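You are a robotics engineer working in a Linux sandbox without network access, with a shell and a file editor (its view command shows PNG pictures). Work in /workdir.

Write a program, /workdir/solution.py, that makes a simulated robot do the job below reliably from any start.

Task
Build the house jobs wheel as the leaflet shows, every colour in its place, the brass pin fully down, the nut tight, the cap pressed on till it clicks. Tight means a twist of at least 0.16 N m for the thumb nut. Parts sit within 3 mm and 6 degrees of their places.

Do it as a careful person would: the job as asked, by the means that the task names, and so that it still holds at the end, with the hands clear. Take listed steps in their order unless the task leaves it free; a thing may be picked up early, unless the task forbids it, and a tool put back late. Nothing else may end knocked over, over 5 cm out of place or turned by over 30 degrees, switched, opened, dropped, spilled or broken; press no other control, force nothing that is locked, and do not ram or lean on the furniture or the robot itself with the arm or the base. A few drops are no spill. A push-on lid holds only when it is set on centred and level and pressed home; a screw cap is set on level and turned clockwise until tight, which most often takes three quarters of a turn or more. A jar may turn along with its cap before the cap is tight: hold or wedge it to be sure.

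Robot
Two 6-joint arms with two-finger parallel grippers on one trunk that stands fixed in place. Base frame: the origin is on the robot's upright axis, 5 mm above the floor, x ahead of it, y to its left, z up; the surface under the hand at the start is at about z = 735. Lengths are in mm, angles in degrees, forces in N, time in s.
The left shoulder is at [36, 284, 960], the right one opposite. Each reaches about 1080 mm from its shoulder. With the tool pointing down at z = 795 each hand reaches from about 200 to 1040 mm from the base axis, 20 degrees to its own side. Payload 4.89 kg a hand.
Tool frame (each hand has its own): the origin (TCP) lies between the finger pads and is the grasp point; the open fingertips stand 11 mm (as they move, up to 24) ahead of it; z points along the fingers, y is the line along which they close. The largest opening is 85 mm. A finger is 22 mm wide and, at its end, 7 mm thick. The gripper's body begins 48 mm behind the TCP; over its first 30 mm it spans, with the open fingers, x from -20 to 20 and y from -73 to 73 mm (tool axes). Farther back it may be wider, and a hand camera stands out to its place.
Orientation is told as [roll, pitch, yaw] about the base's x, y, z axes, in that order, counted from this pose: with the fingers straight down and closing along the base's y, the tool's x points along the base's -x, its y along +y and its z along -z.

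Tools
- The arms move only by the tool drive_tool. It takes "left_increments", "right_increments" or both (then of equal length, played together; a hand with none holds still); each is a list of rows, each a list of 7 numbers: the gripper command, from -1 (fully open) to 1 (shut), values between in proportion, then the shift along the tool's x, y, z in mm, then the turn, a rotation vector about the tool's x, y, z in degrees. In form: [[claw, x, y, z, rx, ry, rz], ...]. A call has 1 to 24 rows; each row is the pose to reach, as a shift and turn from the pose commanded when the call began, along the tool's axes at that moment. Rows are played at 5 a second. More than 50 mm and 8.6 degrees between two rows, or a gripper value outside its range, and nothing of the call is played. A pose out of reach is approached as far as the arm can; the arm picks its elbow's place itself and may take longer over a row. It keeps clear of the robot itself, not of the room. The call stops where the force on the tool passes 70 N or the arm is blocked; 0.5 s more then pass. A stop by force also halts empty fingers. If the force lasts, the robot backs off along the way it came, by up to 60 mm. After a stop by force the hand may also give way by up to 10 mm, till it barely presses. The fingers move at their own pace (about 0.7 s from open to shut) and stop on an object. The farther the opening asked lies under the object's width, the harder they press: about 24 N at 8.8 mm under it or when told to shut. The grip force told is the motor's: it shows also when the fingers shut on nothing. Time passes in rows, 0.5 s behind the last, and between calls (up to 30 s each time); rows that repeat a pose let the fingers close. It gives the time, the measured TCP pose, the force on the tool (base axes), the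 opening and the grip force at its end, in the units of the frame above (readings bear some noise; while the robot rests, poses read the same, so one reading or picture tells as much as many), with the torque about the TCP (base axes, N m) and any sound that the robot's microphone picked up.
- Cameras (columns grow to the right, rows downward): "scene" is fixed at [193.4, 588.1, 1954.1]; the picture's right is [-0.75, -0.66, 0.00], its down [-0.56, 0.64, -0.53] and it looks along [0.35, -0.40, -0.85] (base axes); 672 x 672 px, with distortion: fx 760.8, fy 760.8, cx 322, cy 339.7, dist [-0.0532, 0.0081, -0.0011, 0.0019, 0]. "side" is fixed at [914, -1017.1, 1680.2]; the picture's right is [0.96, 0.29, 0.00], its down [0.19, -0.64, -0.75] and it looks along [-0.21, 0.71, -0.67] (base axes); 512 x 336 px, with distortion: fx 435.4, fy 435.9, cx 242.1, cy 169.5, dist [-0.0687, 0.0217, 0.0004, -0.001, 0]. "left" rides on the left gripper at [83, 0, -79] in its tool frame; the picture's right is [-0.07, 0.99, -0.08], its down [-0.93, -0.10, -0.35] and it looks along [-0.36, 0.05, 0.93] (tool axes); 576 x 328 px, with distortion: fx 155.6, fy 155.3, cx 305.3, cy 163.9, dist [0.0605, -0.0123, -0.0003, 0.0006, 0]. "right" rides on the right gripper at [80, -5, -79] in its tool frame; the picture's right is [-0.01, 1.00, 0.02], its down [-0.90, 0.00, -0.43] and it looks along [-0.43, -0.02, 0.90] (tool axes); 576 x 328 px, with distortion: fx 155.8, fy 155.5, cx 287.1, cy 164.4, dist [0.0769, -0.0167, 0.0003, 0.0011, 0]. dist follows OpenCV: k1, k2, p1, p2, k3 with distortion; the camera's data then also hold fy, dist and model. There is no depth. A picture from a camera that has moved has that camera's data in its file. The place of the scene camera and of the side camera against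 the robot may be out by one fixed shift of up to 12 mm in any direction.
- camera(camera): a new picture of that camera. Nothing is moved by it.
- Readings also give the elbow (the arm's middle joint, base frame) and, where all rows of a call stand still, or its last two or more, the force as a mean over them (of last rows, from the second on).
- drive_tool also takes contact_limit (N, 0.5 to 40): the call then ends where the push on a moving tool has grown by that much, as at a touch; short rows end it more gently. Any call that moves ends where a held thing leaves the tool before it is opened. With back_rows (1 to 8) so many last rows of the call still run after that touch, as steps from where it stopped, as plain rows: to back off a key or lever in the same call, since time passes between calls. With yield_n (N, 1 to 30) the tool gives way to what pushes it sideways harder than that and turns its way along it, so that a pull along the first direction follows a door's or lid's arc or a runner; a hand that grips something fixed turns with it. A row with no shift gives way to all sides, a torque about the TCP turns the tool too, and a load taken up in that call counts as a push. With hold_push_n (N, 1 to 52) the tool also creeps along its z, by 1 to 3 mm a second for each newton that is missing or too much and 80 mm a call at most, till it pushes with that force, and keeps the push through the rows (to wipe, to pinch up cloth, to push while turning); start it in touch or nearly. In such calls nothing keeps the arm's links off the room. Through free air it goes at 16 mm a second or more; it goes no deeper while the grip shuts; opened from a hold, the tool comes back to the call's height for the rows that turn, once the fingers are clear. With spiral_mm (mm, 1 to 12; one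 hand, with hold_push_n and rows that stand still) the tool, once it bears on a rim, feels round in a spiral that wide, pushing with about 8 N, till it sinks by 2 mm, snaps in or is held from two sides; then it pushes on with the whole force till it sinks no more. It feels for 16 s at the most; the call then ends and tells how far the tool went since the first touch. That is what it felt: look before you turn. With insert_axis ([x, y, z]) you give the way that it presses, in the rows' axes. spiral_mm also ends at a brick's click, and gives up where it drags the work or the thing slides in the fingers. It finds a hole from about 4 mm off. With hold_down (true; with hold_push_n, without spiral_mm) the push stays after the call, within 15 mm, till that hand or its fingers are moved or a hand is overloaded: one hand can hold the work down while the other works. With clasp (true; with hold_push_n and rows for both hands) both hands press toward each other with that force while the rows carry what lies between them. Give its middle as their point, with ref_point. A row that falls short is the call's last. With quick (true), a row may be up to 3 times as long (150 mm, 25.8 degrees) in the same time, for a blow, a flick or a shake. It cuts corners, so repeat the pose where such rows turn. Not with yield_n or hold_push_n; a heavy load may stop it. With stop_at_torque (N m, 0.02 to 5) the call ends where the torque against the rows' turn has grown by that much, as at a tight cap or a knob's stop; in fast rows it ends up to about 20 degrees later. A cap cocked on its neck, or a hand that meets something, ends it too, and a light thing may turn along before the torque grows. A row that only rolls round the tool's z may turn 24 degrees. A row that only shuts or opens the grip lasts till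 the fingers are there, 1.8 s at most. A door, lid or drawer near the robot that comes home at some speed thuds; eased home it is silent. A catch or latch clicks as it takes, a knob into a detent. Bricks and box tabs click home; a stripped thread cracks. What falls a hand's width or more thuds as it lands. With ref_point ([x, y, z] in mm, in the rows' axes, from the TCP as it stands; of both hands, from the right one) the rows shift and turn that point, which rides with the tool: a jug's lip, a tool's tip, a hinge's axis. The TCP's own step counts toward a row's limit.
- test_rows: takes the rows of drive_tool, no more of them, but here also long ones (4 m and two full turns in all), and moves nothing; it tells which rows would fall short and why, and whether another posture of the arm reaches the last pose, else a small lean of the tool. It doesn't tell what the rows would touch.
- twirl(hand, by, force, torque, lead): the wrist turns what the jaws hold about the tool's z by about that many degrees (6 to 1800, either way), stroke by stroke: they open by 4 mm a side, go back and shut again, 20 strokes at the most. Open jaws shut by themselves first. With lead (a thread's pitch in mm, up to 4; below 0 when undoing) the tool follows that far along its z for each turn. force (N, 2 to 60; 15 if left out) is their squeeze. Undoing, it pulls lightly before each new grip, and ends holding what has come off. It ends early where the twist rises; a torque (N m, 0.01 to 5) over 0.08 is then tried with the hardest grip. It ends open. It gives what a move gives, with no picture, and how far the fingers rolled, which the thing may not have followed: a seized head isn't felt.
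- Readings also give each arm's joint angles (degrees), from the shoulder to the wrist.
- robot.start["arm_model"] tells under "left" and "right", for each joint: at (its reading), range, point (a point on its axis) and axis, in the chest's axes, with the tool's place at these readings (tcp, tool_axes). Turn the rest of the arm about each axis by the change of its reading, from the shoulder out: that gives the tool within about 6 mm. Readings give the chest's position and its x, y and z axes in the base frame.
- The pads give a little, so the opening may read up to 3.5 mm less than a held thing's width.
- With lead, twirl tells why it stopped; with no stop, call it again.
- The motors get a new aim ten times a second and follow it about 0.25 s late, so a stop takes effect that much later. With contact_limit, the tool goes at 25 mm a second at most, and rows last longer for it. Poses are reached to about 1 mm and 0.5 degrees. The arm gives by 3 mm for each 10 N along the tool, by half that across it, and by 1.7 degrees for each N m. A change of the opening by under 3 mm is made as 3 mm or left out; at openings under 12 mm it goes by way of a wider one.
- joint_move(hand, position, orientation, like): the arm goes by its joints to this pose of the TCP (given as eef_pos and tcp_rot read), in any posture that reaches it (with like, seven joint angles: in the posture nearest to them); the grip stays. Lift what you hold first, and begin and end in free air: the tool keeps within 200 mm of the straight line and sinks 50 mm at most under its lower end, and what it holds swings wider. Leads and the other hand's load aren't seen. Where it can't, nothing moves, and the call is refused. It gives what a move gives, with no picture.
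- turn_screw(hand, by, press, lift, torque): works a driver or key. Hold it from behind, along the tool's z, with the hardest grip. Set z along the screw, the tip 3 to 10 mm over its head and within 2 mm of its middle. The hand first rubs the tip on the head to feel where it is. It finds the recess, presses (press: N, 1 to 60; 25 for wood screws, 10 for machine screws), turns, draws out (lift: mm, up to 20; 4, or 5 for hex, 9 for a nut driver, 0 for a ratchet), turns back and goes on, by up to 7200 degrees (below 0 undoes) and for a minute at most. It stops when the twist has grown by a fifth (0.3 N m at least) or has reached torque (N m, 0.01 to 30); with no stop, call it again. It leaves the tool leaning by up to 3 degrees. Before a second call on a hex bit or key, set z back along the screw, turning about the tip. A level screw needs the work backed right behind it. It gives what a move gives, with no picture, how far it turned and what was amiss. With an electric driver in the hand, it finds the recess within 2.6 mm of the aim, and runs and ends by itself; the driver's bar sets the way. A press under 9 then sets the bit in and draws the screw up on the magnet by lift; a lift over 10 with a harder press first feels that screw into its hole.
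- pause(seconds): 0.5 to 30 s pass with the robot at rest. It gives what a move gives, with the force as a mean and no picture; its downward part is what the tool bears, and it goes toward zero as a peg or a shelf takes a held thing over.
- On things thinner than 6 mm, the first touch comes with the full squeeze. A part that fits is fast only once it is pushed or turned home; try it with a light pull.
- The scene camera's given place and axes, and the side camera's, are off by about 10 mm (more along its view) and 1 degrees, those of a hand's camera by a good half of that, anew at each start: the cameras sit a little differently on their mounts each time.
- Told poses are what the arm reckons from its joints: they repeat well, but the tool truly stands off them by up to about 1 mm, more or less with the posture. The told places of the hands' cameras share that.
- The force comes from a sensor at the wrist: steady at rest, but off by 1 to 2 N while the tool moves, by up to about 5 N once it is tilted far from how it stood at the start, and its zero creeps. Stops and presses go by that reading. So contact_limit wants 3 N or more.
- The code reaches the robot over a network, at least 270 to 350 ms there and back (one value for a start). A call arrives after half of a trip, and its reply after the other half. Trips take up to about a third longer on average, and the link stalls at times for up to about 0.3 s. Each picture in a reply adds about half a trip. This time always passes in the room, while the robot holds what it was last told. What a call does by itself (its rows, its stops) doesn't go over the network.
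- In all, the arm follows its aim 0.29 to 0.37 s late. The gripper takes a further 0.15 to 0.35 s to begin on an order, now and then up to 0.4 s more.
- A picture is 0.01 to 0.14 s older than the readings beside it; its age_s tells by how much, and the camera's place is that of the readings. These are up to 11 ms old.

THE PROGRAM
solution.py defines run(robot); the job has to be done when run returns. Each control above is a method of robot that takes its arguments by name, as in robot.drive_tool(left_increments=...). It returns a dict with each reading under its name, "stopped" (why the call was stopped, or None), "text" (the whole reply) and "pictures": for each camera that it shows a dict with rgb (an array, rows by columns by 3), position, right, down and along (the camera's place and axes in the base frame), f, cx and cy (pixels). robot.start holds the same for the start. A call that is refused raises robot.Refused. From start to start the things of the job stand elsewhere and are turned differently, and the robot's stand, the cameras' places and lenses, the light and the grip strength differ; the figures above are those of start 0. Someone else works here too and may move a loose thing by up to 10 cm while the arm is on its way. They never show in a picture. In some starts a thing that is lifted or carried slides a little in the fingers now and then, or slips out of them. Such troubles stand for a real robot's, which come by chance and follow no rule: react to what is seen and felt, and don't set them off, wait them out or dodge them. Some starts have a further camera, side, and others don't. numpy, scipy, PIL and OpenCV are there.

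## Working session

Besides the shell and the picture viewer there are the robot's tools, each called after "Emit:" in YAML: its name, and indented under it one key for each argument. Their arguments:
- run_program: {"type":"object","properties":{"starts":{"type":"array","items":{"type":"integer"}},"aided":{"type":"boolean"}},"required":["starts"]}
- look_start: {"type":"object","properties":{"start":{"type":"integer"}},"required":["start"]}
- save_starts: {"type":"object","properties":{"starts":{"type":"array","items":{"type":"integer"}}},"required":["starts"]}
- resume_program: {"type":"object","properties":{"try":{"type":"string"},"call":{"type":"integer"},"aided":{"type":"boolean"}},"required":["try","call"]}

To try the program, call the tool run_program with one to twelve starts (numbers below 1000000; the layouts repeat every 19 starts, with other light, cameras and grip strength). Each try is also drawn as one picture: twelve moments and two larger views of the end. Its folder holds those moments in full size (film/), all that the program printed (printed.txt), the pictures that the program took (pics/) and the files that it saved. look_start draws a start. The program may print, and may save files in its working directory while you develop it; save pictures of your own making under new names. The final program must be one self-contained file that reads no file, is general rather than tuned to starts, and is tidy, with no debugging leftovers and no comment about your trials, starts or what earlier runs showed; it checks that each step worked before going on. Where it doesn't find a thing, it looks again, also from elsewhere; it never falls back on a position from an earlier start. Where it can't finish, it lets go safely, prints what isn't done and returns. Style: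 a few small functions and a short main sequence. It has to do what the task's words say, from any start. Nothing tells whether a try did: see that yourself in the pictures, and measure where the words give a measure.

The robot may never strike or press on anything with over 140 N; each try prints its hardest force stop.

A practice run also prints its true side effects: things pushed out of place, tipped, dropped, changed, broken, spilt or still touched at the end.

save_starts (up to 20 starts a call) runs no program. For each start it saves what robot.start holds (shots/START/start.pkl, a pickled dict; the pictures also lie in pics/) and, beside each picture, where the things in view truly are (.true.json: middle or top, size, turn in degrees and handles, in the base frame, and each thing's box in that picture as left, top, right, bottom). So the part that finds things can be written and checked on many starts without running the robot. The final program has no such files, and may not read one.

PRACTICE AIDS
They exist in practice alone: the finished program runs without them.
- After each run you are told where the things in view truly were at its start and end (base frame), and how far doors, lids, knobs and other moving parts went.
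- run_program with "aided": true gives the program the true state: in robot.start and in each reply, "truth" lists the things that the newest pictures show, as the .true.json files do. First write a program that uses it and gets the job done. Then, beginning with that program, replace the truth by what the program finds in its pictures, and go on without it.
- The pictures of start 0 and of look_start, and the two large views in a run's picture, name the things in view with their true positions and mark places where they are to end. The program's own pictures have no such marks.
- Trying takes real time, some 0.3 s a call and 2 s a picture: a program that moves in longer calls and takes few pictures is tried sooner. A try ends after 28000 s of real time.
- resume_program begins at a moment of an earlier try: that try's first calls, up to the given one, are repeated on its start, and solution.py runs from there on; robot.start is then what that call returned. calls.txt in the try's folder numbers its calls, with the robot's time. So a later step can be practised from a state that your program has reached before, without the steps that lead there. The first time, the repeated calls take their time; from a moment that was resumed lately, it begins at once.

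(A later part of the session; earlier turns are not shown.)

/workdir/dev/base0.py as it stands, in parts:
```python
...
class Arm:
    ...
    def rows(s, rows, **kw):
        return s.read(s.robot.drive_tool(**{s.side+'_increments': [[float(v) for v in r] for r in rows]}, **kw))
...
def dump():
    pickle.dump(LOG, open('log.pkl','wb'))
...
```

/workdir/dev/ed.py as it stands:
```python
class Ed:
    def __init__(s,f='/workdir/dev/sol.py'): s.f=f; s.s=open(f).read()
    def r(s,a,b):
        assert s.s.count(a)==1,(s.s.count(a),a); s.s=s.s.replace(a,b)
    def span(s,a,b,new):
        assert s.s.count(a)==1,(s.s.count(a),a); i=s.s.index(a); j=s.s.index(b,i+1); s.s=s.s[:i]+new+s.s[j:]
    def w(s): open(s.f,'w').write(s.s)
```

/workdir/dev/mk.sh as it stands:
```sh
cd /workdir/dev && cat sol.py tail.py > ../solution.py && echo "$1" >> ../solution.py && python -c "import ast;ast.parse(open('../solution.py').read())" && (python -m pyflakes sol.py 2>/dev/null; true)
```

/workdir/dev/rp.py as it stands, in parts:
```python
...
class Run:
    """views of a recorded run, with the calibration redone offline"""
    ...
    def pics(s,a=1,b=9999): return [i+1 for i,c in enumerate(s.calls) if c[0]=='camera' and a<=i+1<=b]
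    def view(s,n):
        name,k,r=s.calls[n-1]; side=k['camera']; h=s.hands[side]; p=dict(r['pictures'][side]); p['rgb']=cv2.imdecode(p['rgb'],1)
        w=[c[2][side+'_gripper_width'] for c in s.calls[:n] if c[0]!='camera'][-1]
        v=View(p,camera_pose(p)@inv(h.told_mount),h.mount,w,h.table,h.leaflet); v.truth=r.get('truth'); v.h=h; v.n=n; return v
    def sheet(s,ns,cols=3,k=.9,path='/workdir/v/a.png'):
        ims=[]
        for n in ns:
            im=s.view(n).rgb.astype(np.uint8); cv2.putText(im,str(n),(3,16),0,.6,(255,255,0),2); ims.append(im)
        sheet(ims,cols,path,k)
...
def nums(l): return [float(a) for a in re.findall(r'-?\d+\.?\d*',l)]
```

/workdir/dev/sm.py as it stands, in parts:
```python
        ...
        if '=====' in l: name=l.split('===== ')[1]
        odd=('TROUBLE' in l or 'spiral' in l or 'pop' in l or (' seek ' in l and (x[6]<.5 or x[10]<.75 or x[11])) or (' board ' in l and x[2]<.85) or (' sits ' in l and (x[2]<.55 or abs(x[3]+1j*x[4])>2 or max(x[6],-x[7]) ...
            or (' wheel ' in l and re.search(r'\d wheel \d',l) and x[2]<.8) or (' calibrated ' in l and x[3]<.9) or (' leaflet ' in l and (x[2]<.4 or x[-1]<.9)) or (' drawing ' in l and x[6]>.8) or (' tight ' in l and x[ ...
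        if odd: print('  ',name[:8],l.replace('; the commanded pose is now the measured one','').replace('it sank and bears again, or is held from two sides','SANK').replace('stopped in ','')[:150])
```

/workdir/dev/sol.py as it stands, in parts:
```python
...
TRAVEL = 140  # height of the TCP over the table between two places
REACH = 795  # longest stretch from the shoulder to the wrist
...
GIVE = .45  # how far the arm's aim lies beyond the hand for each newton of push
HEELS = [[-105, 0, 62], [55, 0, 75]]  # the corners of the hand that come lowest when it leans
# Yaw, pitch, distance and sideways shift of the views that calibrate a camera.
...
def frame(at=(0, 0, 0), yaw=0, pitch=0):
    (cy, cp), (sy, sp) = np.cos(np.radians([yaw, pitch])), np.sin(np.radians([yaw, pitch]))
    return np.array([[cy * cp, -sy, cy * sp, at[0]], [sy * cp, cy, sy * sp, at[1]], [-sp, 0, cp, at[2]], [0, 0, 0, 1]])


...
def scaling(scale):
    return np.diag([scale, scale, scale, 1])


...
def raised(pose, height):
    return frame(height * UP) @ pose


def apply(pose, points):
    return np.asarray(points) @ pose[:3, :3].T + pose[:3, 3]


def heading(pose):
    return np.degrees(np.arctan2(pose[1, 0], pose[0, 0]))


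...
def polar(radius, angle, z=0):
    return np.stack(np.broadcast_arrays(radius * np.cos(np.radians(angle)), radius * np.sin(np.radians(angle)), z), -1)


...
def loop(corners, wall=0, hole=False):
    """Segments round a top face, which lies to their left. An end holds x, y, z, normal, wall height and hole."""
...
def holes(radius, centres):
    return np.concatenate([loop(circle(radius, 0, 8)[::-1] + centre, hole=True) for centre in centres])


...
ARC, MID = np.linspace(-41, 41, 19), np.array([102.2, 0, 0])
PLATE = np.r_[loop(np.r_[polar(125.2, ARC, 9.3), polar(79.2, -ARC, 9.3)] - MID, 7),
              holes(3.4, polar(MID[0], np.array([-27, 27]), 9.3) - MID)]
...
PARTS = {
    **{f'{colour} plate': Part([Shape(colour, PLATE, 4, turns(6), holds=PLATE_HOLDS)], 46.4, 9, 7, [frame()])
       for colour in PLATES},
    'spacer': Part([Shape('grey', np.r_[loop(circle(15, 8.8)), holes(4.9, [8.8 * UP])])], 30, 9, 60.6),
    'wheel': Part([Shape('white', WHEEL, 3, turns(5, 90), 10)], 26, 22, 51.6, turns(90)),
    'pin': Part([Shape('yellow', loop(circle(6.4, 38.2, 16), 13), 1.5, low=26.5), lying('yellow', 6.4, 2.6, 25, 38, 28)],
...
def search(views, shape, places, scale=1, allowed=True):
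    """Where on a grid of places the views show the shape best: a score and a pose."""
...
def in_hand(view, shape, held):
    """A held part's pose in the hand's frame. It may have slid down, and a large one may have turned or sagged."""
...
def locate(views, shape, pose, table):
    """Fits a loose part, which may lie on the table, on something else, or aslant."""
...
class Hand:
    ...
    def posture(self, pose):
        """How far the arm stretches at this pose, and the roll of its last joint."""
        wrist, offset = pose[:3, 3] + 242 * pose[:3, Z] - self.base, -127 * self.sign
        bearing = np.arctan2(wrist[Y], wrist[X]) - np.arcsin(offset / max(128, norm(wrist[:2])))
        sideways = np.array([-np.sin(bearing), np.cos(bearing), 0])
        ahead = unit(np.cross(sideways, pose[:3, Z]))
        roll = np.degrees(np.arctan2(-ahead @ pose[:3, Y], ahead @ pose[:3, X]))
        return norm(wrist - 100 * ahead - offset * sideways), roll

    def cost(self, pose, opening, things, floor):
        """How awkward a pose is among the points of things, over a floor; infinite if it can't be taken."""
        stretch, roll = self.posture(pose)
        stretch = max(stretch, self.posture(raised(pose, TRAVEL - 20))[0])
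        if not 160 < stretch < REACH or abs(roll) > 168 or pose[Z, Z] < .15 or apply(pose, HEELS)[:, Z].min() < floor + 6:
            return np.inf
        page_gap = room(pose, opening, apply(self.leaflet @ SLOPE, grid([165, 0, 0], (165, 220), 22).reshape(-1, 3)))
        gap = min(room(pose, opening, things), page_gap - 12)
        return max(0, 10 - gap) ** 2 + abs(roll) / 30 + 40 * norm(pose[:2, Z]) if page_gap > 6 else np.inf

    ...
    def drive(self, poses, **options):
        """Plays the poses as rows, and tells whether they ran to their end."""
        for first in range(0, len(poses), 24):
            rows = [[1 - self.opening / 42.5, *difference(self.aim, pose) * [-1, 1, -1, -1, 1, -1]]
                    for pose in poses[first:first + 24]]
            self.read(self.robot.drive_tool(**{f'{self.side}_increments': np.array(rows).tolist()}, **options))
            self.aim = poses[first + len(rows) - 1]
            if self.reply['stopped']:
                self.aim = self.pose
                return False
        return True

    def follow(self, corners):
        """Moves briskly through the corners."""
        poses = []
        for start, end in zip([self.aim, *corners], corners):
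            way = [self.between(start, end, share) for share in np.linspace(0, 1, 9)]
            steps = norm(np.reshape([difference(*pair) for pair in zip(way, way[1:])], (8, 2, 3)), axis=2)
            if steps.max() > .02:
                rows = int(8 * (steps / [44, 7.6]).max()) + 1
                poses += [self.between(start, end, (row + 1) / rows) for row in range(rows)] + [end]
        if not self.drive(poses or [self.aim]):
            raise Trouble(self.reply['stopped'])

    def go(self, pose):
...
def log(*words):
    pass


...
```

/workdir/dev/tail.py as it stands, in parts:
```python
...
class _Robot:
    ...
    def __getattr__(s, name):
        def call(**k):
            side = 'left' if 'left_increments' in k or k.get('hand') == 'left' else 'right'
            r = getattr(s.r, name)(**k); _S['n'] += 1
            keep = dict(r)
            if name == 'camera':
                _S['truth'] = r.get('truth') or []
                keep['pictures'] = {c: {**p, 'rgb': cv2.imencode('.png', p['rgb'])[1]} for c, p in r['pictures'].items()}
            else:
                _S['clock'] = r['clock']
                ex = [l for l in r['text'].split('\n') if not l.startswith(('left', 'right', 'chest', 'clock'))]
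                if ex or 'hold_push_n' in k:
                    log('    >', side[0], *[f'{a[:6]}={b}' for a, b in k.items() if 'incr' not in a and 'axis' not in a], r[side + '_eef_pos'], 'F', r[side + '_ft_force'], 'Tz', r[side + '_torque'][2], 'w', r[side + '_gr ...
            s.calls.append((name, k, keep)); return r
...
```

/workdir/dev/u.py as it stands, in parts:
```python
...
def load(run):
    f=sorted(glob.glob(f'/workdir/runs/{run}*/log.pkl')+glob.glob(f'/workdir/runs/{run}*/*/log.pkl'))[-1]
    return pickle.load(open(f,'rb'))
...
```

View /workdir/v/a.png

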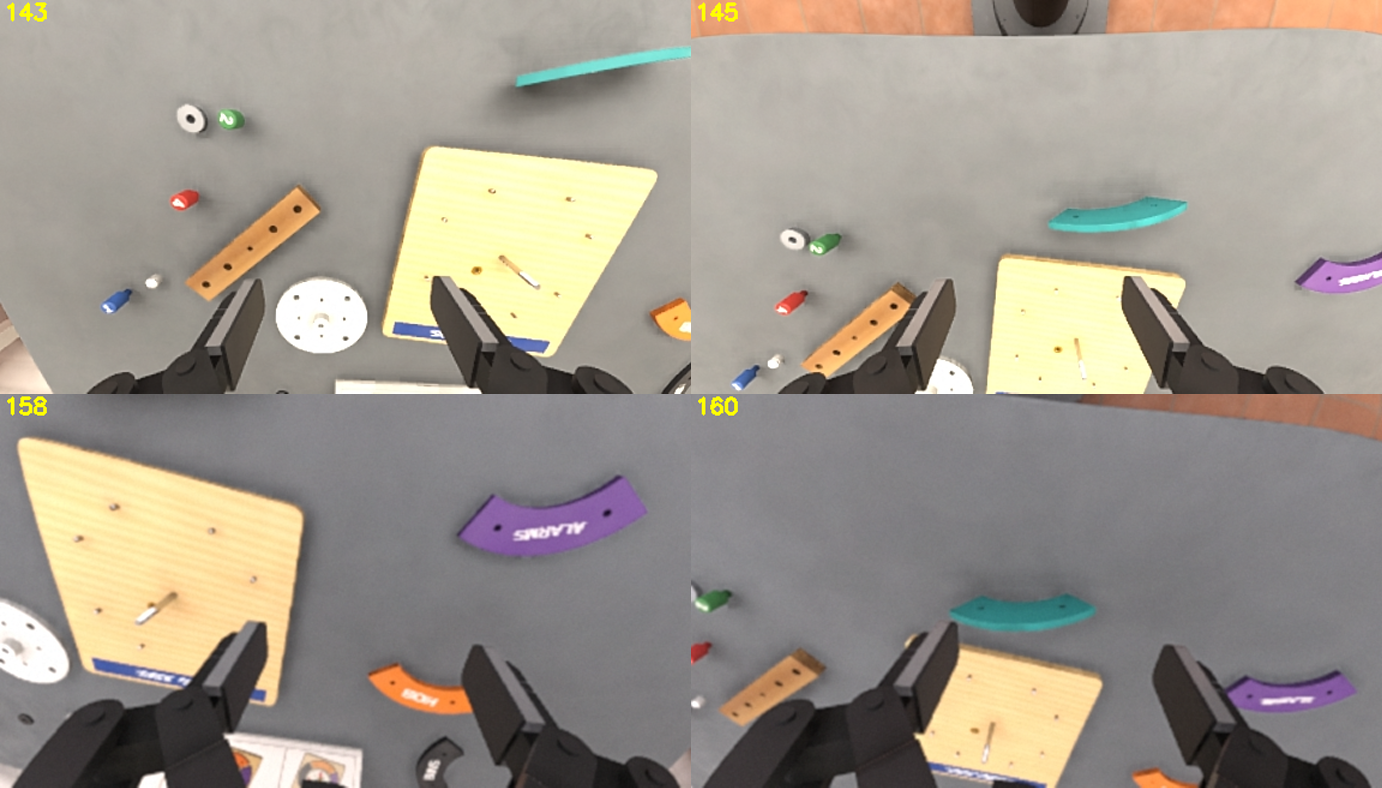

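Emit:
run_program:
  starts: [54,55,46,56]
  aided: true

```text
start 54: the program ran to its end; ended at 1050 s after 461 calls; force stops 0; side effects: none; picture: runs/018_start54/film.png
truly, at the start (base frame, mm): jobs board middle [757.0, 41.0, 770.0], turned -88.0 degrees; dishes plate middle [968.0, 440.0, 738.0], turned 29.0 degrees; bins plate middle [621.0, 356.0, 738.0], turned -86.0 degrees; hob plate middle [774.0, 453.0, 738.0], turned -82.0 degrees; alarms plate middle [470.0, 198.0, 738.0], turned -101.0 degrees; spacer middle [1047.0, -236.0, 738.0], turned 5.0 degrees; rota wheel middle [824.0, -217.0, 744.0], turned -70.0 degrees; washer middle [888.0, -355.0, 736.0], turned -130.0 degrees; room peg middle [598.0, -394.0, 750.0], turned -25.0 degrees; room peg middle [579.0, -136.0, 750.0], turned -70.0 degrees; room peg middle [602.0, -261.0, 750.0], turned 127.0 degrees; room peg middle [810.0, -326.0, 750.0], turned 173.0 degrees; stop pin middle [824.0, -398.0, 752.0], turned -151.0 degrees; thumb nut middle [559.0, -342.0, 740.0], turned -179.0 degrees; end cap middle [1028.0, -185.0, 741.0], turned 94.0 degrees; peg holder middle [678.0, -242.0, 742.0], turned -84.0 degrees
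truly, at the end (base frame, mm): jobs board middle [756.0, 35.0, 770.0], turned -88.0 degrees; dishes plate middle [831.0, 38.0, 752.0], turned -88.0 degrees; bins plate middle [744.0, -55.0, 752.0], turned -178.0 degrees; hob plate middle [651.0, 31.0, 752.0], turned 92.0 degrees; alarms plate middle [738.0, 126.0, 752.0], turned 2.0 degrees; spacer middle [1047.0, -236.0, 738.0], turned 5.0 degrees; rota wheel middle [824.0, -217.0, 744.0], turned -70.0 degrees; washer middle [888.0, -355.0, 736.0], turned -130.0 degrees; room peg middle [598.0, -394.0, 750.0], turned -25.0 degrees; room peg middle [579.0, -136.0, 750.0], turned -70.0 degrees; room peg middle [602.0, -261.0, 750.0], turned 127.0 degrees; room peg middle [810.0, -326.0, 750.0], turned 173.0 degrees; stop pin middle [824.0, -398.0, 752.0], turned -151.0 degrees; thumb nut middle [559.0, -342.0, 740.0], turned -179.0 degrees; end cap middle [1028.0, -185.0, 741.0], turned 94.0 degrees; peg holder middle [678.0, -242.0, 742.0], turned -84.0 degrees
real 801 clock 1049.9 troubles 2 drops 1 spirals 3 snap 0

start 55: the program ran to its end; ended at 762 s after 375 calls; force stops 0; side effects: none; picture: runs/018_start55/film.png
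truly, at the start (base frame, mm): jobs board middle [663.0, 20.0, 772.0], turned -98.0 degrees; dishes plate middle [665.0, 242.0, 742.0], turned -61.0 degrees; bins plate middle [929.0, 381.0, 742.0], turned -179.0 degrees; hob plate middle [765.0, 323.0, 742.0], turned -105.0 degrees; alarms plate middle [536.0, 383.0, 742.0], turned -77.0 degrees; spacer middle [476.0, -338.0, 742.0], turned 178.0 degrees; rota wheel middle [756.0, -212.0, 748.0], turned -138.0 degrees; washer middle [925.0, -287.0, 740.0], turned 71.0 degrees; room peg middle [701.0, -479.0, 753.0], turned 100.0 degrees; room peg middle [476.0, -290.0, 753.0], turned -22.0 degrees; room peg middle [870.0, -383.0, 753.0], turned 58.0 degrees; room peg middle [561.0, -358.0, 753.0], turned -21.0 degrees; stop pin middle [945.0, -370.0, 755.0], turned -117.0 degrees; thumb nut middle [973.0, -235.0, 744.0], turned 51.0 degrees; end cap middle [682.0, -435.0, 745.0], turned 173.0 degrees; peg holder middle [630.0, -297.0, 746.0], turned -51.0 degrees
truly, at the end (base frame, mm): jobs board middle [662.0, 21.0, 772.0], turned -98.0 degrees; dishes plate middle [733.0, 11.0, 755.0], turned -97.0 degrees; bins plate middle [637.0, -62.0, 755.0], turned 172.0 degrees; hob plate middle [565.0, 35.0, 755.0], turned 82.0 degrees; alarms plate middle [661.0, 107.0, 755.0], turned -9.0 degrees; spacer middle [476.0, -338.0, 742.0], turned 178.0 degrees; rota wheel middle [756.0, -212.0, 748.0], turned -138.0 degrees; washer middle [925.0, -287.0, 740.0], turned 71.0 degrees; room peg middle [701.0, -479.0, 753.0], turned 100.0 degrees; room peg middle [476.0, -290.0, 753.0], turned -22.0 degrees; room peg middle [870.0, -383.0, 753.0], turned 58.0 degrees; room peg middle [561.0, -358.0, 753.0], turned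 -21.0 degrees; stop pin middle [945.0, -370.0, 755.0], turned -117.0 degrees; thumb nut middle [973.0, -235.0, 744.0], turned 51.0 degrees; end cap middle [682.0, -435.0, 745.0], turned 173.0 degrees; peg holder middle [630.0, -297.0, 746.0], turned -51.0 degrees
real 583 clock 761.9 troubles 3 drops 3 spirals 2 snap 0

start 46: the program ran to its end; ended at 1120 s after 520 calls; force stops 0; side effects: none; picture: runs/018_start46/film.png
truly, at the start (base frame, mm): jobs board middle [807.0, 54.0, 779.0], turned -90.0 degrees; alarms plate middle [992.0, 337.0, 747.0], turned -91.0 degrees; bins plate middle [899.0, 279.0, 747.0], turned -76.0 degrees; hob plate middle [742.0, 349.0, 747.0], turned -66.0 degrees; dishes plate middle [588.0, 300.0, 747.0], turned 22.0 degrees; spacer middle [1033.0, -382.0, 747.0], turned -100.0 degrees; rota wheel middle [878.0, -231.0, 753.0], turned -83.0 degrees; washer middle [858.0, -434.0, 745.0], turned -50.0 degrees; room peg middle [714.0, -395.0, 759.0], turned -143.0 degrees; room peg middle [656.0, -357.0, 759.0], turned 23.0 degrees; room peg middle [795.0, -127.0, 759.0], turned -90.0 degrees; room peg middle [586.0, 112.0, 759.0], turned -50.0 degrees; stop pin middle [939.0, -377.0, 761.0], turned 176.0 degrees; thumb nut middle [817.0, -348.0, 750.0], turned 113.0 degrees; end cap middle [788.0, -457.0, 750.0], turned -143.0 degrees; peg holder middle [714.0, -241.0, 752.0], turned -90.0 degrees
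truly, at the end (base frame, mm): jobs board middle [807.0, 54.0, 779.0], turned -90.0 degrees; alarms plate middle [881.0, 54.0, 761.0], turned -91.0 degrees; bins plate middle [793.0, -34.0, 761.0], turned 180.0 degrees; hob plate middle [705.0, 54.0, 761.0], turned 90.0 degrees; dishes plate middle [792.0, 141.0, 761.0], turned 0.0 degrees; spacer middle [1033.0, -382.0, 747.0], turned -100.0 degrees; rota wheel middle [878.0, -231.0, 753.0], turned -83.0 degrees; washer middle [858.0, -434.0, 745.0], turned -50.0 degrees; room peg middle [714.0, -395.0, 759.0], turned -143.0 degrees; room peg middle [656.0, -357.0, 759.0], turned 23.0 degrees; room peg middle [795.0, -127.0, 759.0], turned -90.0 degrees; room peg middle [586.0, 112.0, 759.0], turned -50.0 degrees; stop pin middle [939.0, -377.0, 761.0], turned 176.0 degrees; thumb nut middle [817.0, -348.0, 750.0], turned 113.0 degrees; end cap middle [788.0, -457.0, 750.0], turned -143.0 degrees
real 859 clock 1119.6 troubles 3 drops 2 spirals 3 snap 0

start 56: the program ran to its end; ended at 1385 s after 724 calls; force stops 0; side effects: none; picture: runs/018_start56/film.png
truly, at the start (base frame, mm): jobs board middle [634.0, 95.0, 780.0], turned -101.0 degrees; dishes plate middle [697.0, 340.0, 749.0], turned -87.0 degrees; bins plate middle [421.0, 357.0, 749.0], turned 64.0 degrees; hob plate middle [545.0, 388.0, 749.0], turned 96.0 degrees; alarms plate middle [776.0, 367.0, 749.0], turned 80.0 degrees; spacer middle [741.0, -353.0, 749.0], turned -178.0 degrees; rota wheel middle [713.0, -205.0, 755.0], turned -72.0 degrees; washer middle [620.0, -348.0, 747.0], turned -135.0 degrees; room peg middle [392.0, -113.0, 761.0], turned 69.0 degrees; room peg middle [453.0, -276.0, 761.0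], turned -78.0 degrees; room peg middle [595.0, -292.0, 761.0], turned -65.0 degrees; room peg middle [481.0, -166.0, 761.0], turned -43.0 degrees; stop pin middle [393.0, -2.0, 763.0], turned 118.0 degrees; thumb nut middle [622.0, -393.0, 752.0], turned 173.0 degrees; end cap middle [791.0, -274.0, 752.0], turned -134.0 degrees; peg holder middle [540.0, -213.0, 754.0], turned -91.0 degrees
truly, at the end (base frame, mm): jobs board middle [583.0, 125.0, 780.0], turned -98.0 degrees; dishes plate middle [655.0, 115.0, 762.0], turned -98.0 degrees; bins plate middle [421.0, 357.0, 749.0], turned 64.0 degrees; hob plate middle [270.0, -350.0, 749.0], turned 91.0 degrees; alarms plate middle [581.0, 211.0, 762.0], turned -8.0 degrees; spacer middle [741.0, -353.0, 749.0], turned -178.0 degrees; rota wheel middle [713.0, -205.0, 755.0], turned -72.0 degrees; washer middle [620.0, -348.0, 747.0], turned -135.0 degrees; room peg middle [392.0, -113.0, 761.0], turned 69.0 degrees; room peg middle [453.0, -276.0, 761.0], turned -78.0 degrees; room peg middle [595.0, -292.0, 761.0], turned -65.0 degrees; room peg middle [481.0, -166.0, 761.0], turned -43.0 degrees; stop pin middle [393.0, -2.0, 763.0], turned 118.0 degrees; thumb nut middle [622.0, -393.0, 752.0], turned 173.0 degrees; end cap middle [791.0, -274.0, 752.0], turned -134.0 degrees; peg holder middle [540.0, -213.0, 754.0], turned -91.0 degrees
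Traceback (most recent call last):
  File "solution.py", line 1066, in run
    try: _run(w)
         ~~~~^^^
  File "solution.py", line 1098, in _run
    fit_part(bench, name, seat)
    ~~~~~~~~^^^^^^^^^^^^^^^^^^^
  File "solution.py", line 995, in fit_part
    raise Trouble(f'the {name} could not be fitted')
<run_path>.Trouble: the orange plate could not be fitted

real 1051 clock 1384.5 troubles 11 drops 0 spirals 2 snap 0
```

```bash
cd /workdir/dev; for s in 54 55 46 56; do echo "## $s"; sed 's/  */ /g' ../runs/018_start$s/log.txt | grep -E "TROUBLE|spiral|in hand|truth-held|plan |home|left the" | sed 's/; the commanded pose is now the measured one//; s/it sank and bears again, or is held from two sides/SANK/' | cut -c1-130 | awk '{k=$3; if(k=="plan"){p=$0} else { if(p) print p; p=""; print}}' | head -34; done
```

```text
## 54
 127 260 plan 15.66 2.48 (-83.97 -0.00 0.00)
 129 266 TROUBLE the part has moved
 142 297 plan 64.90 39.32 (17.43 -35.00 0.00)
 155 335 in hand 0.95 [ 0.84 0.24 -1.25 0.52 -0. -0.32]
 155 335 truth-held [ 0.15 -0.91 1.28] [834.0, 43.0, 771.0] yaw -88.00 tilt 0
 159 351 > l hold_p=10 spiral=3 [837.6, 47.5, 772.6] F [-2.0, 1.6, 0.1] Tz 0.07 w 44.80 went: [-4.3, -3.7, -4.9] | stopped in row 
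 159 351 home [-4.32 -2.73 -0.79]
 223 485 plan 72.93 49.77 (-17.06 -35.00 90.00)
 235 520 in hand 0.86 [-5.29 5.36 0.44 0.06 0.04 -4.06]
 235 520 truth-held [ 6.34 5.69 -1.68] [738.0, 130.0, 770.0] yaw 1.00 tilt 0
 239 545 > r hold_p=10 spiral=3 [698.9, 130.5, 780.4] F [1.9, 3.8, 9.2] Tz 0.08 w 46.00 went: [2.8, 0.2, -1.2]
 243 551 in hand 0.93 [ 2.26 -4.25 -0.71 0.39 0.21 1.08]
 243 551 truth-held [ 2.48 2.16 -0.52] [743.0, 134.0, 770.0] yaw 4.00 tilt 2
 247 568 > r hold_p=10 spiral=3 [690.3, 122.9, 774.1] F [3.2, -4.2, 1.5] Tz -0.13 w 46.00 went: [-0.8, -4.9, -6.0] | stopped in ro
 248 570 home [-1.17 -5.58 0.86]
 315 719 plan 74.87 49.67 (102.87 -35.00 180.00)
 327 755 in hand 0.91 [ 1.73 -0.74 -1.09 -0.36 -0.16 1.19]
 327 755 truth-held [ 0.76 -0.91 0.79] [650.0, 32.0, 770.0] yaw 92.00 tilt 0
 330 761 home [ 0.15 -0.04 0.16]
 397 910 plan 73.25 50.03 (-16.71 -35.00 -90.00)
 398 913 > l [499.1, 224.4, 877.8] F [-0.4, 0.1, 0.1] Tz -0.02 w 16.00 heard: thud | stopped in row 8: the held thing left the too
 400 916 TROUBLE stopped in row 8 (left hand): the held thing left the tool
 439 992 plan 73.24 50.02 (-16.95 -35.00 -90.00)
 452 1032 in hand 0.90 [ 3.66 2.89 -6.63 3.52 1.35 5.32]
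 452 1032 truth-held [-0.3 0.05 0.9 ] [745.0, -59.0, 766.0] yaw -173.00 tilt 3
 455 1038 home [0.49 0.49 0.06]
## 55
 79 143 plan 76.45 49.73 (-16.83 -35.00 0.00)
 89 176 > r [348.6, -109.6, 879.3] F [0.7, 0.9, 1.5] Tz -0.07 w 30.00 heard: thud | stopped in row 12: the held thing left the too
 90 178 TROUBLE stopped in row 12 (right hand): the held thing left the tool
 129 243 plan 75.82 49.75 (17.10 -35.00 0.00)
 141 277 in hand 0.93 [-2.04 -1.99 -0.34 -0.55 0.24 0.84]
 141 277 truth-held [ 2.01 3.17 -0.75] [733.0, 12.0, 774.0] yaw -97.00 tilt 1
 145 289 > l hold_p=10 spiral=3 [723.6, -34.5, 776.0] F [1.2, -0.7, 0.4] Tz 0.05 w 43.10 went: [-2.2, -2.2, -7.9] | stopped in row
 145 289 home [-2.41 -2.37 0.06]
 209 414 plan 73.46 49.90 (-17.15 -35.00 90.00)
 221 448 in hand 1.00 [-1.23 3.62 0.11 0.27 0.12 -0.58]
 221 448 truth-held [ 3.15 0.63 -0.62] [661.0, 107.0, 774.0] yaw -9.00 tilt 0
 225 460 > r hold_p=10 spiral=3 [616.5, 111.7, 776.7] F [0.9, -0.8, -0.8] Tz 0.04 w 43.10 went: [-2.8, -1.1, -7.9] | stopped in ro
 225 460 home [-3.22 -0.45 0.08]
 240 490 plan 76.78 50.39 (77.28 35.00 180.00)
 251 530 > r [368.7, -110.1, 853.8] F [-0.7, 1.1, 0.8] Tz 0.11 w 15.70 heard: thud | stopped in row 13: the held thing left the to
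 252 532 TROUBLE stopped in row 13 (right hand): the held thing left the tool
 291 597 plan 76.52 50.41 (17.38 -35.00 180.00)
 303 632 in hand 0.91 [ 2.5 0.72 0.24 0.4 -0.18 -1.17]
 303 632 truth-held [1.45 0.11 0.02] [563.0, 35.0, 774.0] yaw 82.00 tilt 0
 306 638 home [-0.24 -0.17 -0.01]
 320 666 plan 73.04 49.97 (-16.92 -35.00 -90.00)
 321 668 > l [900.7, 372.6, 878.8] F [-0.1, -1.0, 0.2] Tz 0.00 w 0.00 heard: thud | stopped in row 5: the held thing left the tool
 323 671 TROUBLE stopped in row 5 (left hand): the held thing left the tool
 357 726 plan 0.82 0.06 (6.63 -0.00 -90.00)
 366 746 in hand 0.93 [ 0.57 0.61 -0.53 0.05 0. 0.26]
 366 746 truth-held [ 1.16 -0.48 1. ] [637.0, -62.0, 774.0] yaw 172.00 tilt 0
 369 752 home [ 0.52 0.15 -0.69]
## 46
 84 159 plan 57.59 32.84 (-26.96 -25.00 0.00)
 85 164 > l [764.8, 181.9, 909.3] F [-1.2, 1.4, -1.0] Tz 0.09 w 0.00 stopped in row 20: the held thing left the tool
 87 167 TROUBLE stopped in row 20 (left hand): the held thing left the tool
 155 289 plan 33.28 9.76 (-95.37 -15.00 0.00)
 164 308 in hand 0.91 [ 0.82 1. -0.19 2.16 0. 2.45]
 164 308 truth-held [-0.5 0.85 1.11] [881.0, 55.0, 781.0] yaw -87.00 tilt 6
 167 316 home [-0.52 -0.36 1.49]
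 231 452 plan 72.82 49.65 (-17.31 -35.00 90.00)
 244 489 in hand 0.76 [-7.57 8.09 3.8 0.59 0.33 -4.54]
 244 489 truth-held [ 8.52 7.12 -1.99] [792.0, 142.0, 782.0] yaw 0.00 tilt 1
 248 514 > r hold_p=10 spiral=3 [752.1, 147.4, 783.3] F [-0.7, -0.4, 7.5] Tz -0.01 w 45.60 went: [-2.4, 1.6, -4.1]
 252 520 in hand 0.39 [-5.24 -1.37 0.46 -1.17 -0.69 -4.6 ]
 252 520 truth-held [7.95 7.87 0.6 ] [799.0, 151.0, 781.0] yaw 5.00 tilt 8
 256 545 > r hold_p=10 spiral=3 [753.1, 147.6, 781.9] F [-1.9, 5.5, 6.9] Tz -0.06 w 46.00 went: [-0.2, 1.3, -1.6]
 259 567 > r hold_p=10 spiral=3 [754.4, 143.8, 780.8] F [1.0, 4.0, 9.0] Tz -0.12 w 46.00 went: [0.2, -2.2, -1.3]
 263 576 TROUBLE the teal plate would not go on
 296 634 plan 2.17 1.81 (56.38 -0.00 90.00)
 302 651 > l [771.0, 80.6, 884.8] F [-1.0, -1.1, 0.3] Tz 0.02 w 5.50 heard: thud | stopped in row 13: the held thing left the tool
 304 654 TROUBLE stopped in row 13 (left hand): the held thing left the tool
 338 711 plan 0.79 0.43 (0.07 -0.00 90.00)
 347 729 in hand 1.00 [ 0.74 0.06 0.13 0.16 -0. -0.36]
 347 729 truth-held [-0.92 -0.63 0.69] [792.0, 143.0, 781.0] yaw 0.00 tilt 1
 350 735 home [ 0.16 -0.29 -0.28]
 417 880 plan 74.95 49.74 (102.81 -35.00 180.00)
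 430 918 in hand 0.96 [ 2.07 -1.19 -1.33 -0.58 -0.26 0.91]
 430 918 truth-held [ 0.3 -0.24 -0.61] [703.0, 55.0, 778.0] yaw 90.00 tilt 1
 433 924 home [ 0.2 -0.18 0.1 ]
 498 1065 plan 73.09 49.94 (-17.54 -35.00 -90.00)
 511 1102 in hand 0.82 [ 3.46 1.22 -2.19 -0.76 -0.29 4.21]
 511 1102 truth-held [1.11 1.2 0.04] [794.0, -37.0, 779.0] yaw -177.00 tilt 1
 514 1108 home [-0.05 -0.36 0.13]
## 56
 144 279 plan 2.71 1.10 (-30.43 -0.00 0.00)
 148 287 TROUBLE the fingers met something
 157 307 plan 68.14 41.47 (102.88 -35.00 0.00)
 169 344 in hand 0.98 [ 0.48 -1.14 -0.15 -0.53 -0. 0.69]
 169 344 truth-held [0.85 1.83 0.43] [660.0, 112.0, 782.0] yaw -100.00 tilt 0
 172 351 home [-0.46 -0.58 0.25]
 237 482 plan 73.67 49.73 (-16.98 -35.00 90.00)
 249 517 in hand 0.93 [-0.4 2.41 -1.33 0.35 0.17 0.38]
 249 517 truth-held [3.39 0.09 0.26] [591.0, 212.0, 781.0] yaw -10.00 tilt 0
 253 530 > r hold_p=10 spiral=3 [542.8, 217.6, 787.3] F [-0.3, -1.1, 2.2] Tz 0.15 w 43.50 went: [-3.4, 0.0, -5.6] | stopped in row
 256 544 > r hold_p=10 spiral=3 [535.1, 216.2, 786.0] F [-2.0, 0.2, 8.0] Tz -0.02 w 43.50 went: [-7.7, -1.6, -1.2]
 256 544 home [-10.89 -1.88 1.34]
 280 581 plan 0.26 0.18 (-13.62 -0.00 90.00)
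 289 598 in hand 1.00 [1.94 0.43 0.14 0.11 0. 0.54]
 289 598 truth-held [-0.05 -0.19 0.74] [581.0, 214.0, 783.0] yaw -8.00 tilt 1
 292 604 home [ 0.06 -0.15 -0.06]
 382 777 plan 3.74 2.45 (-89.19 -0.00 180.00)
 386 784 TROUBLE the fingers met something
 390 793 plan 32.76 21.60 (-105.25 15.00 180.00)
 394 799 TROUBLE the fingers met something
 398 808 plan 35.51 23.15 (-73.15 -15.00 180.00)
 402 816 TROUBLE the fingers met something
 444 888 plan 39.78 26.78 (-57.24 -15.00 180.00)
 448 896 TROUBLE the fingers met something
 490 968 plan 65.97 39.94 (-57.30 -35.00 180.00)
 494 976 TROUBLE the fingers met something
 536 1050 plan 92.14 66.10 (122.69 35.00 180.00)
 540 1060 TROUBLE the fingers met something
 582 1134 plan 94.99 68.96 (-57.27 -35.00 180.00)
 586 1143 TROUBLE the fingers met something
 628 1215 plan 94.59 68.56 (-57.25 -35.00 180.00)
 632 1223 TROUBLE the fingers met something
 674 1295 plan 96.03 70.00 (-57.26 -35.00 180.00)
 678 1304 TROUBLE the fingers met something
```

```bash
cd /workdir/dev; sed 's/  */ /g' ../runs/018_start56/log.txt | awk '($1>=140 && $1<=150) || ($1>=380 && $1<=403)' | cut -c1-200; cat > t44.py <<'E'
from rp import *
ims=[]
for run,n in (('018_start54',235),('018_start46',244),('018_start55',141),('018_start55',221),('018_start54',452),('018_start46',511)):
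    r=Run(run); ims.append(r.view(n).rgb.astype(np.uint8))
sheet(ims,2,k=1.2)
E
python3 t44.py
```

```text
 144 279 locate 0.00 0.95 -1.56 1.30 0.98
 144 279 seek teal plate 0.47 [ 286. -284. 744.97] 0.66 [ 285.37 -283.02 744.97] 0.95 0
 144 279 plan 2.71 1.10 (-30.43 -0.00 0.00)
 146 284 locate 0.00 0.97 -1.14 0.83 0.98
 146 284 truth-part [-0.38 -0.26 -0.18] [290.0, -275.0, 749.0] yaw -30.00 tilt 180
 148 287 TROUBLE the fingers met something
 148 287 ===== teal plate
 382 777 locate 0.00 1.00 -0.70 0.87 1.00
 382 777 seek orange plate 0.48 [ 282. -352. 744.97] 0.56 [ 279.78 -349.88 744.97] 1.00 0
 382 777 plan 3.74 2.45 (-89.19 -0.00 180.00)
 384 781 locate 0.00 1.00 -0.75 0.50 1.00
 384 781 truth-part [-0.31 -0.04 -0.18] [270.0, -350.0, 749.0] yaw 91.00 tilt 180
 386 784 TROUBLE the fingers met something
 386 784 ===== orange plate
 390 793 locate 0.00 1.00 0.03 0.27 1.00
 390 793 seek orange plate 0.48 [ 282. -352. 744.97] 0.55 [ 279.75 -350.38 744.97] 1.00 0
 390 793 plan 32.76 21.60 (-105.25 15.00 180.00)
 392 796 locate 0.00 1.00 -0.18 0.26 1.00
 392 796 truth-part [-0.06 0.42 -0.18] [270.0, -350.0, 749.0] yaw 91.00 tilt 180
 394 799 TROUBLE the fingers met something
 394 799 ===== orange plate
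 398 808 locate 0.00 1.00 -0.77 1.98 1.00
 398 808 seek orange plate 0.48 [ 282. -352. 744.97] 0.57 [ 279.95 -350.17 744.97] 1.00 0
 398 808 plan 35.51 23.15 (-73.15 -15.00 180.00)
 400 813 locate 0.00 1.00 -0.60 1.10 1.00
 400 813 truth-part [-0.4 0.18 -0.18] [270.0, -350.0, 749.0] yaw 91.00 tilt 180
 402 816 TROUBLE the fingers met something
 402 816 ===== orange plate
```

View /workdir/v/a.png

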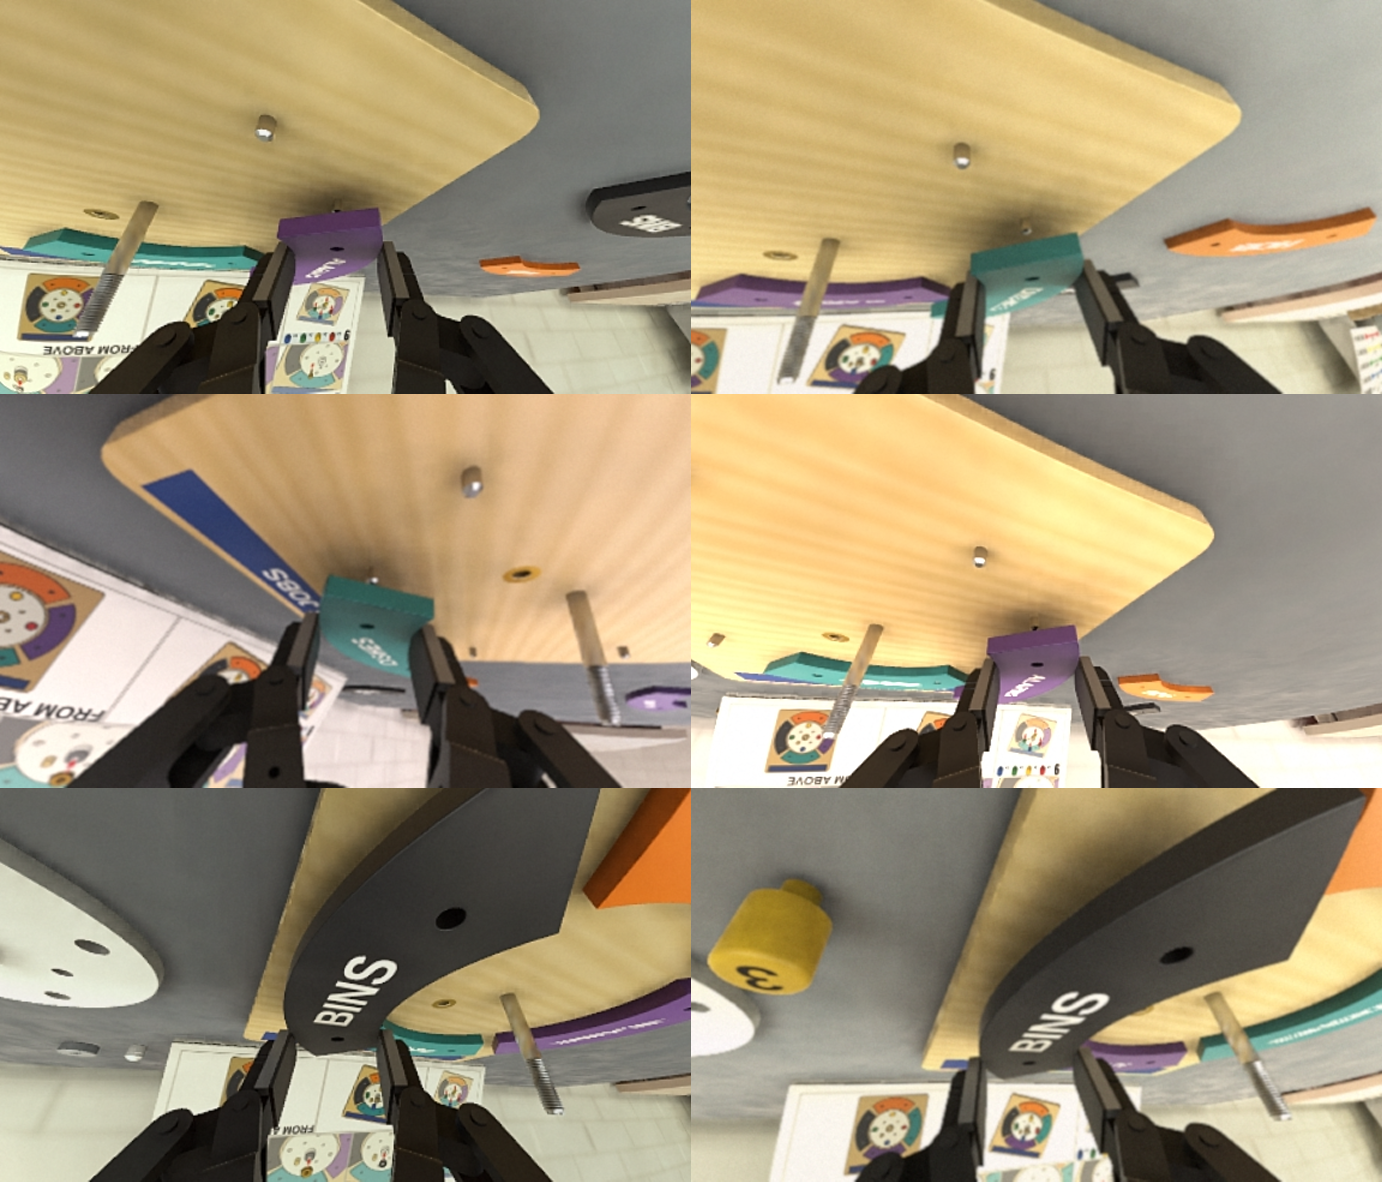

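```bash
cd /workdir/dev; cat > t45.py <<'E'
from rp import *
r=Run('018_start56')
for n in (147,148,385,386,393,394):
    c=r.calls[n-1]; rows=c[1]['right_increments']; print(n,len(rows),np.round(rows[-1],1),c[2]['right_eef_pos'],c[2]['right_tcp_rot'],c[2]['right_ft_force'],c[2]['right_joint angles'],c[2]['stopped'],c[2]['clock'])
print(r.calls[385][2]['text'][-300:])
print(r.view(384).hand[:3,3])
E
python3 t45.py; cat > t46.py <<'E'
# collect in-hand plate views
from rp import *
NAME={'teal plate': 'dishes plate', 'black plate': 'bins plate', 'orange plate': 'hob plate', 'purple plate': 'alarms plate'}
D=[]
for d in sorted(glob.glob('/workdir/runs/01[4568]*')):
    r=Run(d.split('/')[-1])
    for i,l in enumerate(r.log):
        if '=====' in l: name=l.split('===== ')[1].strip()
        if ' in hand ' in l and 'plate' in name and 'truth-held' in r.log[i+1]:
            x=nums(l); v=r.view(int(x[0])); t=[t for t in v.truth if t['name']==NAME[name]][0]; k=v.h.scale
            true=frame(t['centre'],t['yaw']+90)@scaling(k)@frame([10.3,0,-4.5])
            held=inv(v.hand)@true; pitch=np.degrees(np.arcsin(-v.hand[Z,X]))
            v.h=None; D.append((d.split('/')[-1],int(x[0]),name,v,true,t['tilt'],pitch,(inv(frame(v.hand[:3,3],heading(v.hand)))@true)[X,3]))
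pickle.dump([d for i,d in enumerate(D) if abs(d[6])>10 or abs(d[7])>10 or i%5==0],open('inhand.pkl','wb')); print(len(D))
E
OMP_NUM_THREADS=1 python3 t46.py; cat > t47.py <<'E'
from rp import *
D=pickle.load(open('inhand.pkl','rb'))
def plate(top,wall): return np.r_[loop(np.r_[polar(125.2, ARC, top), polar(79.2, -ARC, top)] - MID, wall), holes(3.4, polar(MID[0], np.array([-27, 27]), top) - MID)]
H=polar(MID[0], np.array([-27, 27]), 0) - MID
V=[(9.3,7),(9,8),(9,9),(9.3,9.3)]
E=[]
for run,n,name,v,true,tilt,pitch,off in sorted(D,key=lambda d:(round(d[6]/10),d[7])):
    row=[]
    for top,wall in V:
        sh=PARTS[name].shapes[0]._replace(outline=plate(top,wall))
        p=v.hand@in_hand(v,sh,inv(v.hand)@true@frame([.6,.6,0],1))
        row.append(norm((apply(p,H)-apply(true,H))[:,:2],axis=1).max())
    E.append(row)
    if max(row)>2.3: print(run,n,name[:3],'pitch %.0f off %.0f tilt %d'%(pitch,off,tilt),np.array(row))
print(len(E),np.mean(E,0),np.median(E,0))
E
OMP_NUM_THREADS=1 timeout 560 python3 t47.py
```

```text
147 2 [-0.3 -0.2 -0.  12.1  0.1 -0.  -0.1] [285.4, -283.2, 813.1] [0.2, 0.1, -30.6] [-0.2, -0.1, 0.4] [0.5, -14.2, 0.0, 158.1, 143.9, 89.8, 31.1] None 285.5
148 12 [-0.3  0.   0.  44.5 -0.   0.  -0. ] [285.4, -282.7, 799.6] [0.2, 0.1, -30.6] [-0.7, -0.9, 0.7] [0.5, -10.0, 0.0, 159.3, 149.3, 89.8, 31.1] None 287.4
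385 2 [-0.3 -0.1  0.4 32.   0.   0.   0.3] [279.0, -349.7, 845.2] [0.1, 0.0, -88.9] [-0.6, -0.3, 2.0] [-17.8, -33.0, 0.0, 158.8, 125.8, 90.0, 71.0] None 782.9
386 12 [-0.3 -0.   0.  44.5 -0.   0.   0. ] [279.0, -349.7, 845.2] [0.1, 0.0, -88.9] [-0.6, -0.2, 1.9] [-17.8, -33.0, 0.0, 158.8, 125.8, 90.0, 71.0] None 784.1
393 12 [ -0.3   5.3  15.7  91.8 -10.   12.   79.4] [274.9, -393.1, 907.3] [0.1, 0.0, -25.0] [-0.9, -0.1, 0.8] [-31.3, -46.6, 0.0, 151.8, 105.2, 89.8, -6.4] None 797.5
394 12 [ -0.3 -11.5   0.   43.   -0.    0.   -0. ] [274.9, -393.1, 907.3] [0.1, 0.0, -25.0] [-1.2, -0.3, 0.9] [-31.3, -46.6, 0.0, 151.8, 105.2, 89.9, -6.4] None 798.6
hand out of reach, approached as far as the arm can: row 1 (row 1: the arm would meet the robot's body; short by 4.0 mm and 0.0 degrees)
right joints allow a turn about the tool's z of: [100.0, -240.0]
chest position: [-0.1, 0.0, 959.9]
chest axes: [[1.0, 0.0, 0.0], [0.0, 1.0, 0.0], [0.0, 0.0, 1.0]]
[ 279.15 -349.43  845.21]
128
018_start54 235 pur pitch -35 off 48 tilt 0 [5.58 2.18 1.34 3.55]
018_start46 511 bla pitch -35 off -32 tilt 1 [3.13 0.9  0.81 1.32]
018_start55 221 pur pitch -35 off 45 tilt 0 [3.26 2.41 1.35 2.84]
018_start46 244 tea pitch -35 off 47 tilt 1 [9.56 2.9  2.93 4.34]
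018_start55 141 tea pitch -35 off 47 tilt 1 [3.97 3.   1.08 1.99]
018_start56 249 pur pitch -35 off 47 tilt 0 [3.44 2.75 1.44 2.44]
018_start54 243 pur pitch -35 off 48 tilt 2 [10.38  2.35  1.94  3.42]
015_start5 88 pur pitch -25 off 60 tilt 1 [4.06 1.49 1.96 2.6 ]
016_start46 88 pur pitch -25 off 55 tilt 0 [5.68 3.6  1.75 2.2 ]
014_start8 83 pur pitch -25 off 55 tilt 0 [6.11 2.95 2.37 2.61]
014_start5 83 pur pitch -25 off 60 tilt 4 [6.66 3.33 1.67 1.58]
016_start43 83 pur pitch -25 off 61 tilt 0 [6.58 3.92 0.5  1.84]
016_start48 93 pur pitch 0 off 45 tilt 0 [2.88 2.01 1.16 1.06]
47 [2.36 1.47 1.23 1.51] [1.34 1.2  1.22 1.32]
```

```bash
cd /workdir/dev; cat > t48.py <<'E'
from rp import *
NAME={'teal plate': 'dishes plate', 'black plate': 'bins plate', 'orange plate': 'hob plate', 'purple plate': 'alarms plate'}
def plate(top,wall,a=125.2,b=79.2): return np.r_[loop(np.r_[polar(a, ARC, top), polar(b, -ARC, top)] - MID, wall), holes(3.4, polar(MID[0], np.array([-27, 27]), top) - MID)]
H=polar(MID[0], np.array([-27, 27]), 0) - MID
E=[];S=[]
for d in sorted(glob.glob('/workdir/runs/01[56]*')):
    r=Run(d.split('/')[-1])
    o=[i+1 for i,c in enumerate(r.calls) if c[0]!='camera' and 'out of reach' in c[2]['text']]
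    if o: print(d,o,[re.search(r'\(row.*',r.calls[i-1][2]['text'])[0][:90] for i in o[:2]])
    for i,l in enumerate(r.log):
        if '=====' in l: name=l.split('===== ')[1].strip()
        if 'truth-part' in l and 'plate' in name and ' locate ' in r.log[i-1]:
            x=nums(l); vs=[r.view(n) for n in r.pics(1,int(x[0]))[-3:]]; v=vs[-1]; t=[t for t in v.truth if t['name']==NAME[name]][0]; k=v.h.scale
            if t['tilt']: continue
            true=frame(t['centre'],t['yaw']+90)@scaling(k)@frame([10.3,0,-4.5]); row=[];ss=[]
            for top,wall in ((9.3,7),(9,9),(9,8.5)):
                sh=PARTS[name].shapes[0]._replace(outline=plate(top,wall)); p,s=locate(vs,sh,true,v.h.table)
                row.append(norm((apply(p,H)-apply(true,H))[:,:2],axis=1).max()); ss.append(s)
            E.append(row);S.append(ss)
print(len(E),np.mean(E,0),np.max(E,0),np.mean(S,0),np.min(S,0))
E
OMP_NUM_THREADS=1 timeout 560 python3 t48.py
```

```text
76 [0.84 0.84 0.84] [2.05 2.01 2.01] [0.97 0.96 0.96] [0.79 0.77 0.77]
```

```bash
cd /workdir/dev; cat > e53.py <<'E'
from ed import Ed
e=Ed()
e.span("PLATE = np.r_[","WHEEL =",'''PLATE = np.r_[loop(np.r_[polar(125.2, ARC, 9), polar(79.2, -ARC, 9)] - MID, 9),
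              holes(3.4, polar(MID[0], np.array([-27, 27]), 9) - MID)]
''')
e.span('''        stretch, roll = self.posture(pose)
''','''            return np.inf
''','''        (stretch, roll), (lifted, _) = self.posture(pose), self.posture(raised(pose, TRAVEL - 20))
        cramped = norm((apply(pose, WRIST) - self.base)[:2]) < 290 or apply(pose, HEELS)[:, Z].min() < floor + 6
        if cramped or max(stretch, lifted) > REACH or abs(roll) > 168 or pose[Z, Z] < .15:
''')
e.r("pose[:3, 3] + 242 * pose[:3, Z] - self.base","apply(pose, WRIST) - self.base")
e.r("HEELS = [[","WRIST = [0, 0, 242]  # where the wrist lies in the hand's frame\nHEELS = [[")
e.r('''            if self.reply['stopped']:
                self.aim = self.pose''','''            if self.reply['stopped'] or 'out of reach' in self.reply['text']:
                self.aim = self.pose''')
e.r('''        if not self.drive(poses or [self.aim]):
''','''        self.drive(poses or [self.aim])
        if self.reply['stopped']:
''')
e.w()
e=Ed('tail.py')
e.r("if not l.startswith(('left', 'right', 'chest', 'clock'))]","if not l.startswith(('left', 'right', 'chest', 'clock')) or 'out of reach' in l]")
e.w()
e=Ed('sm.py')
e.r("'TROUBLE' in l or","'TROUBLE' in l or 'reach' in l or 'passed' in l or")
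e.w()
E
python3 e53.py; sh mk.sh
```

```text
(no output)
```

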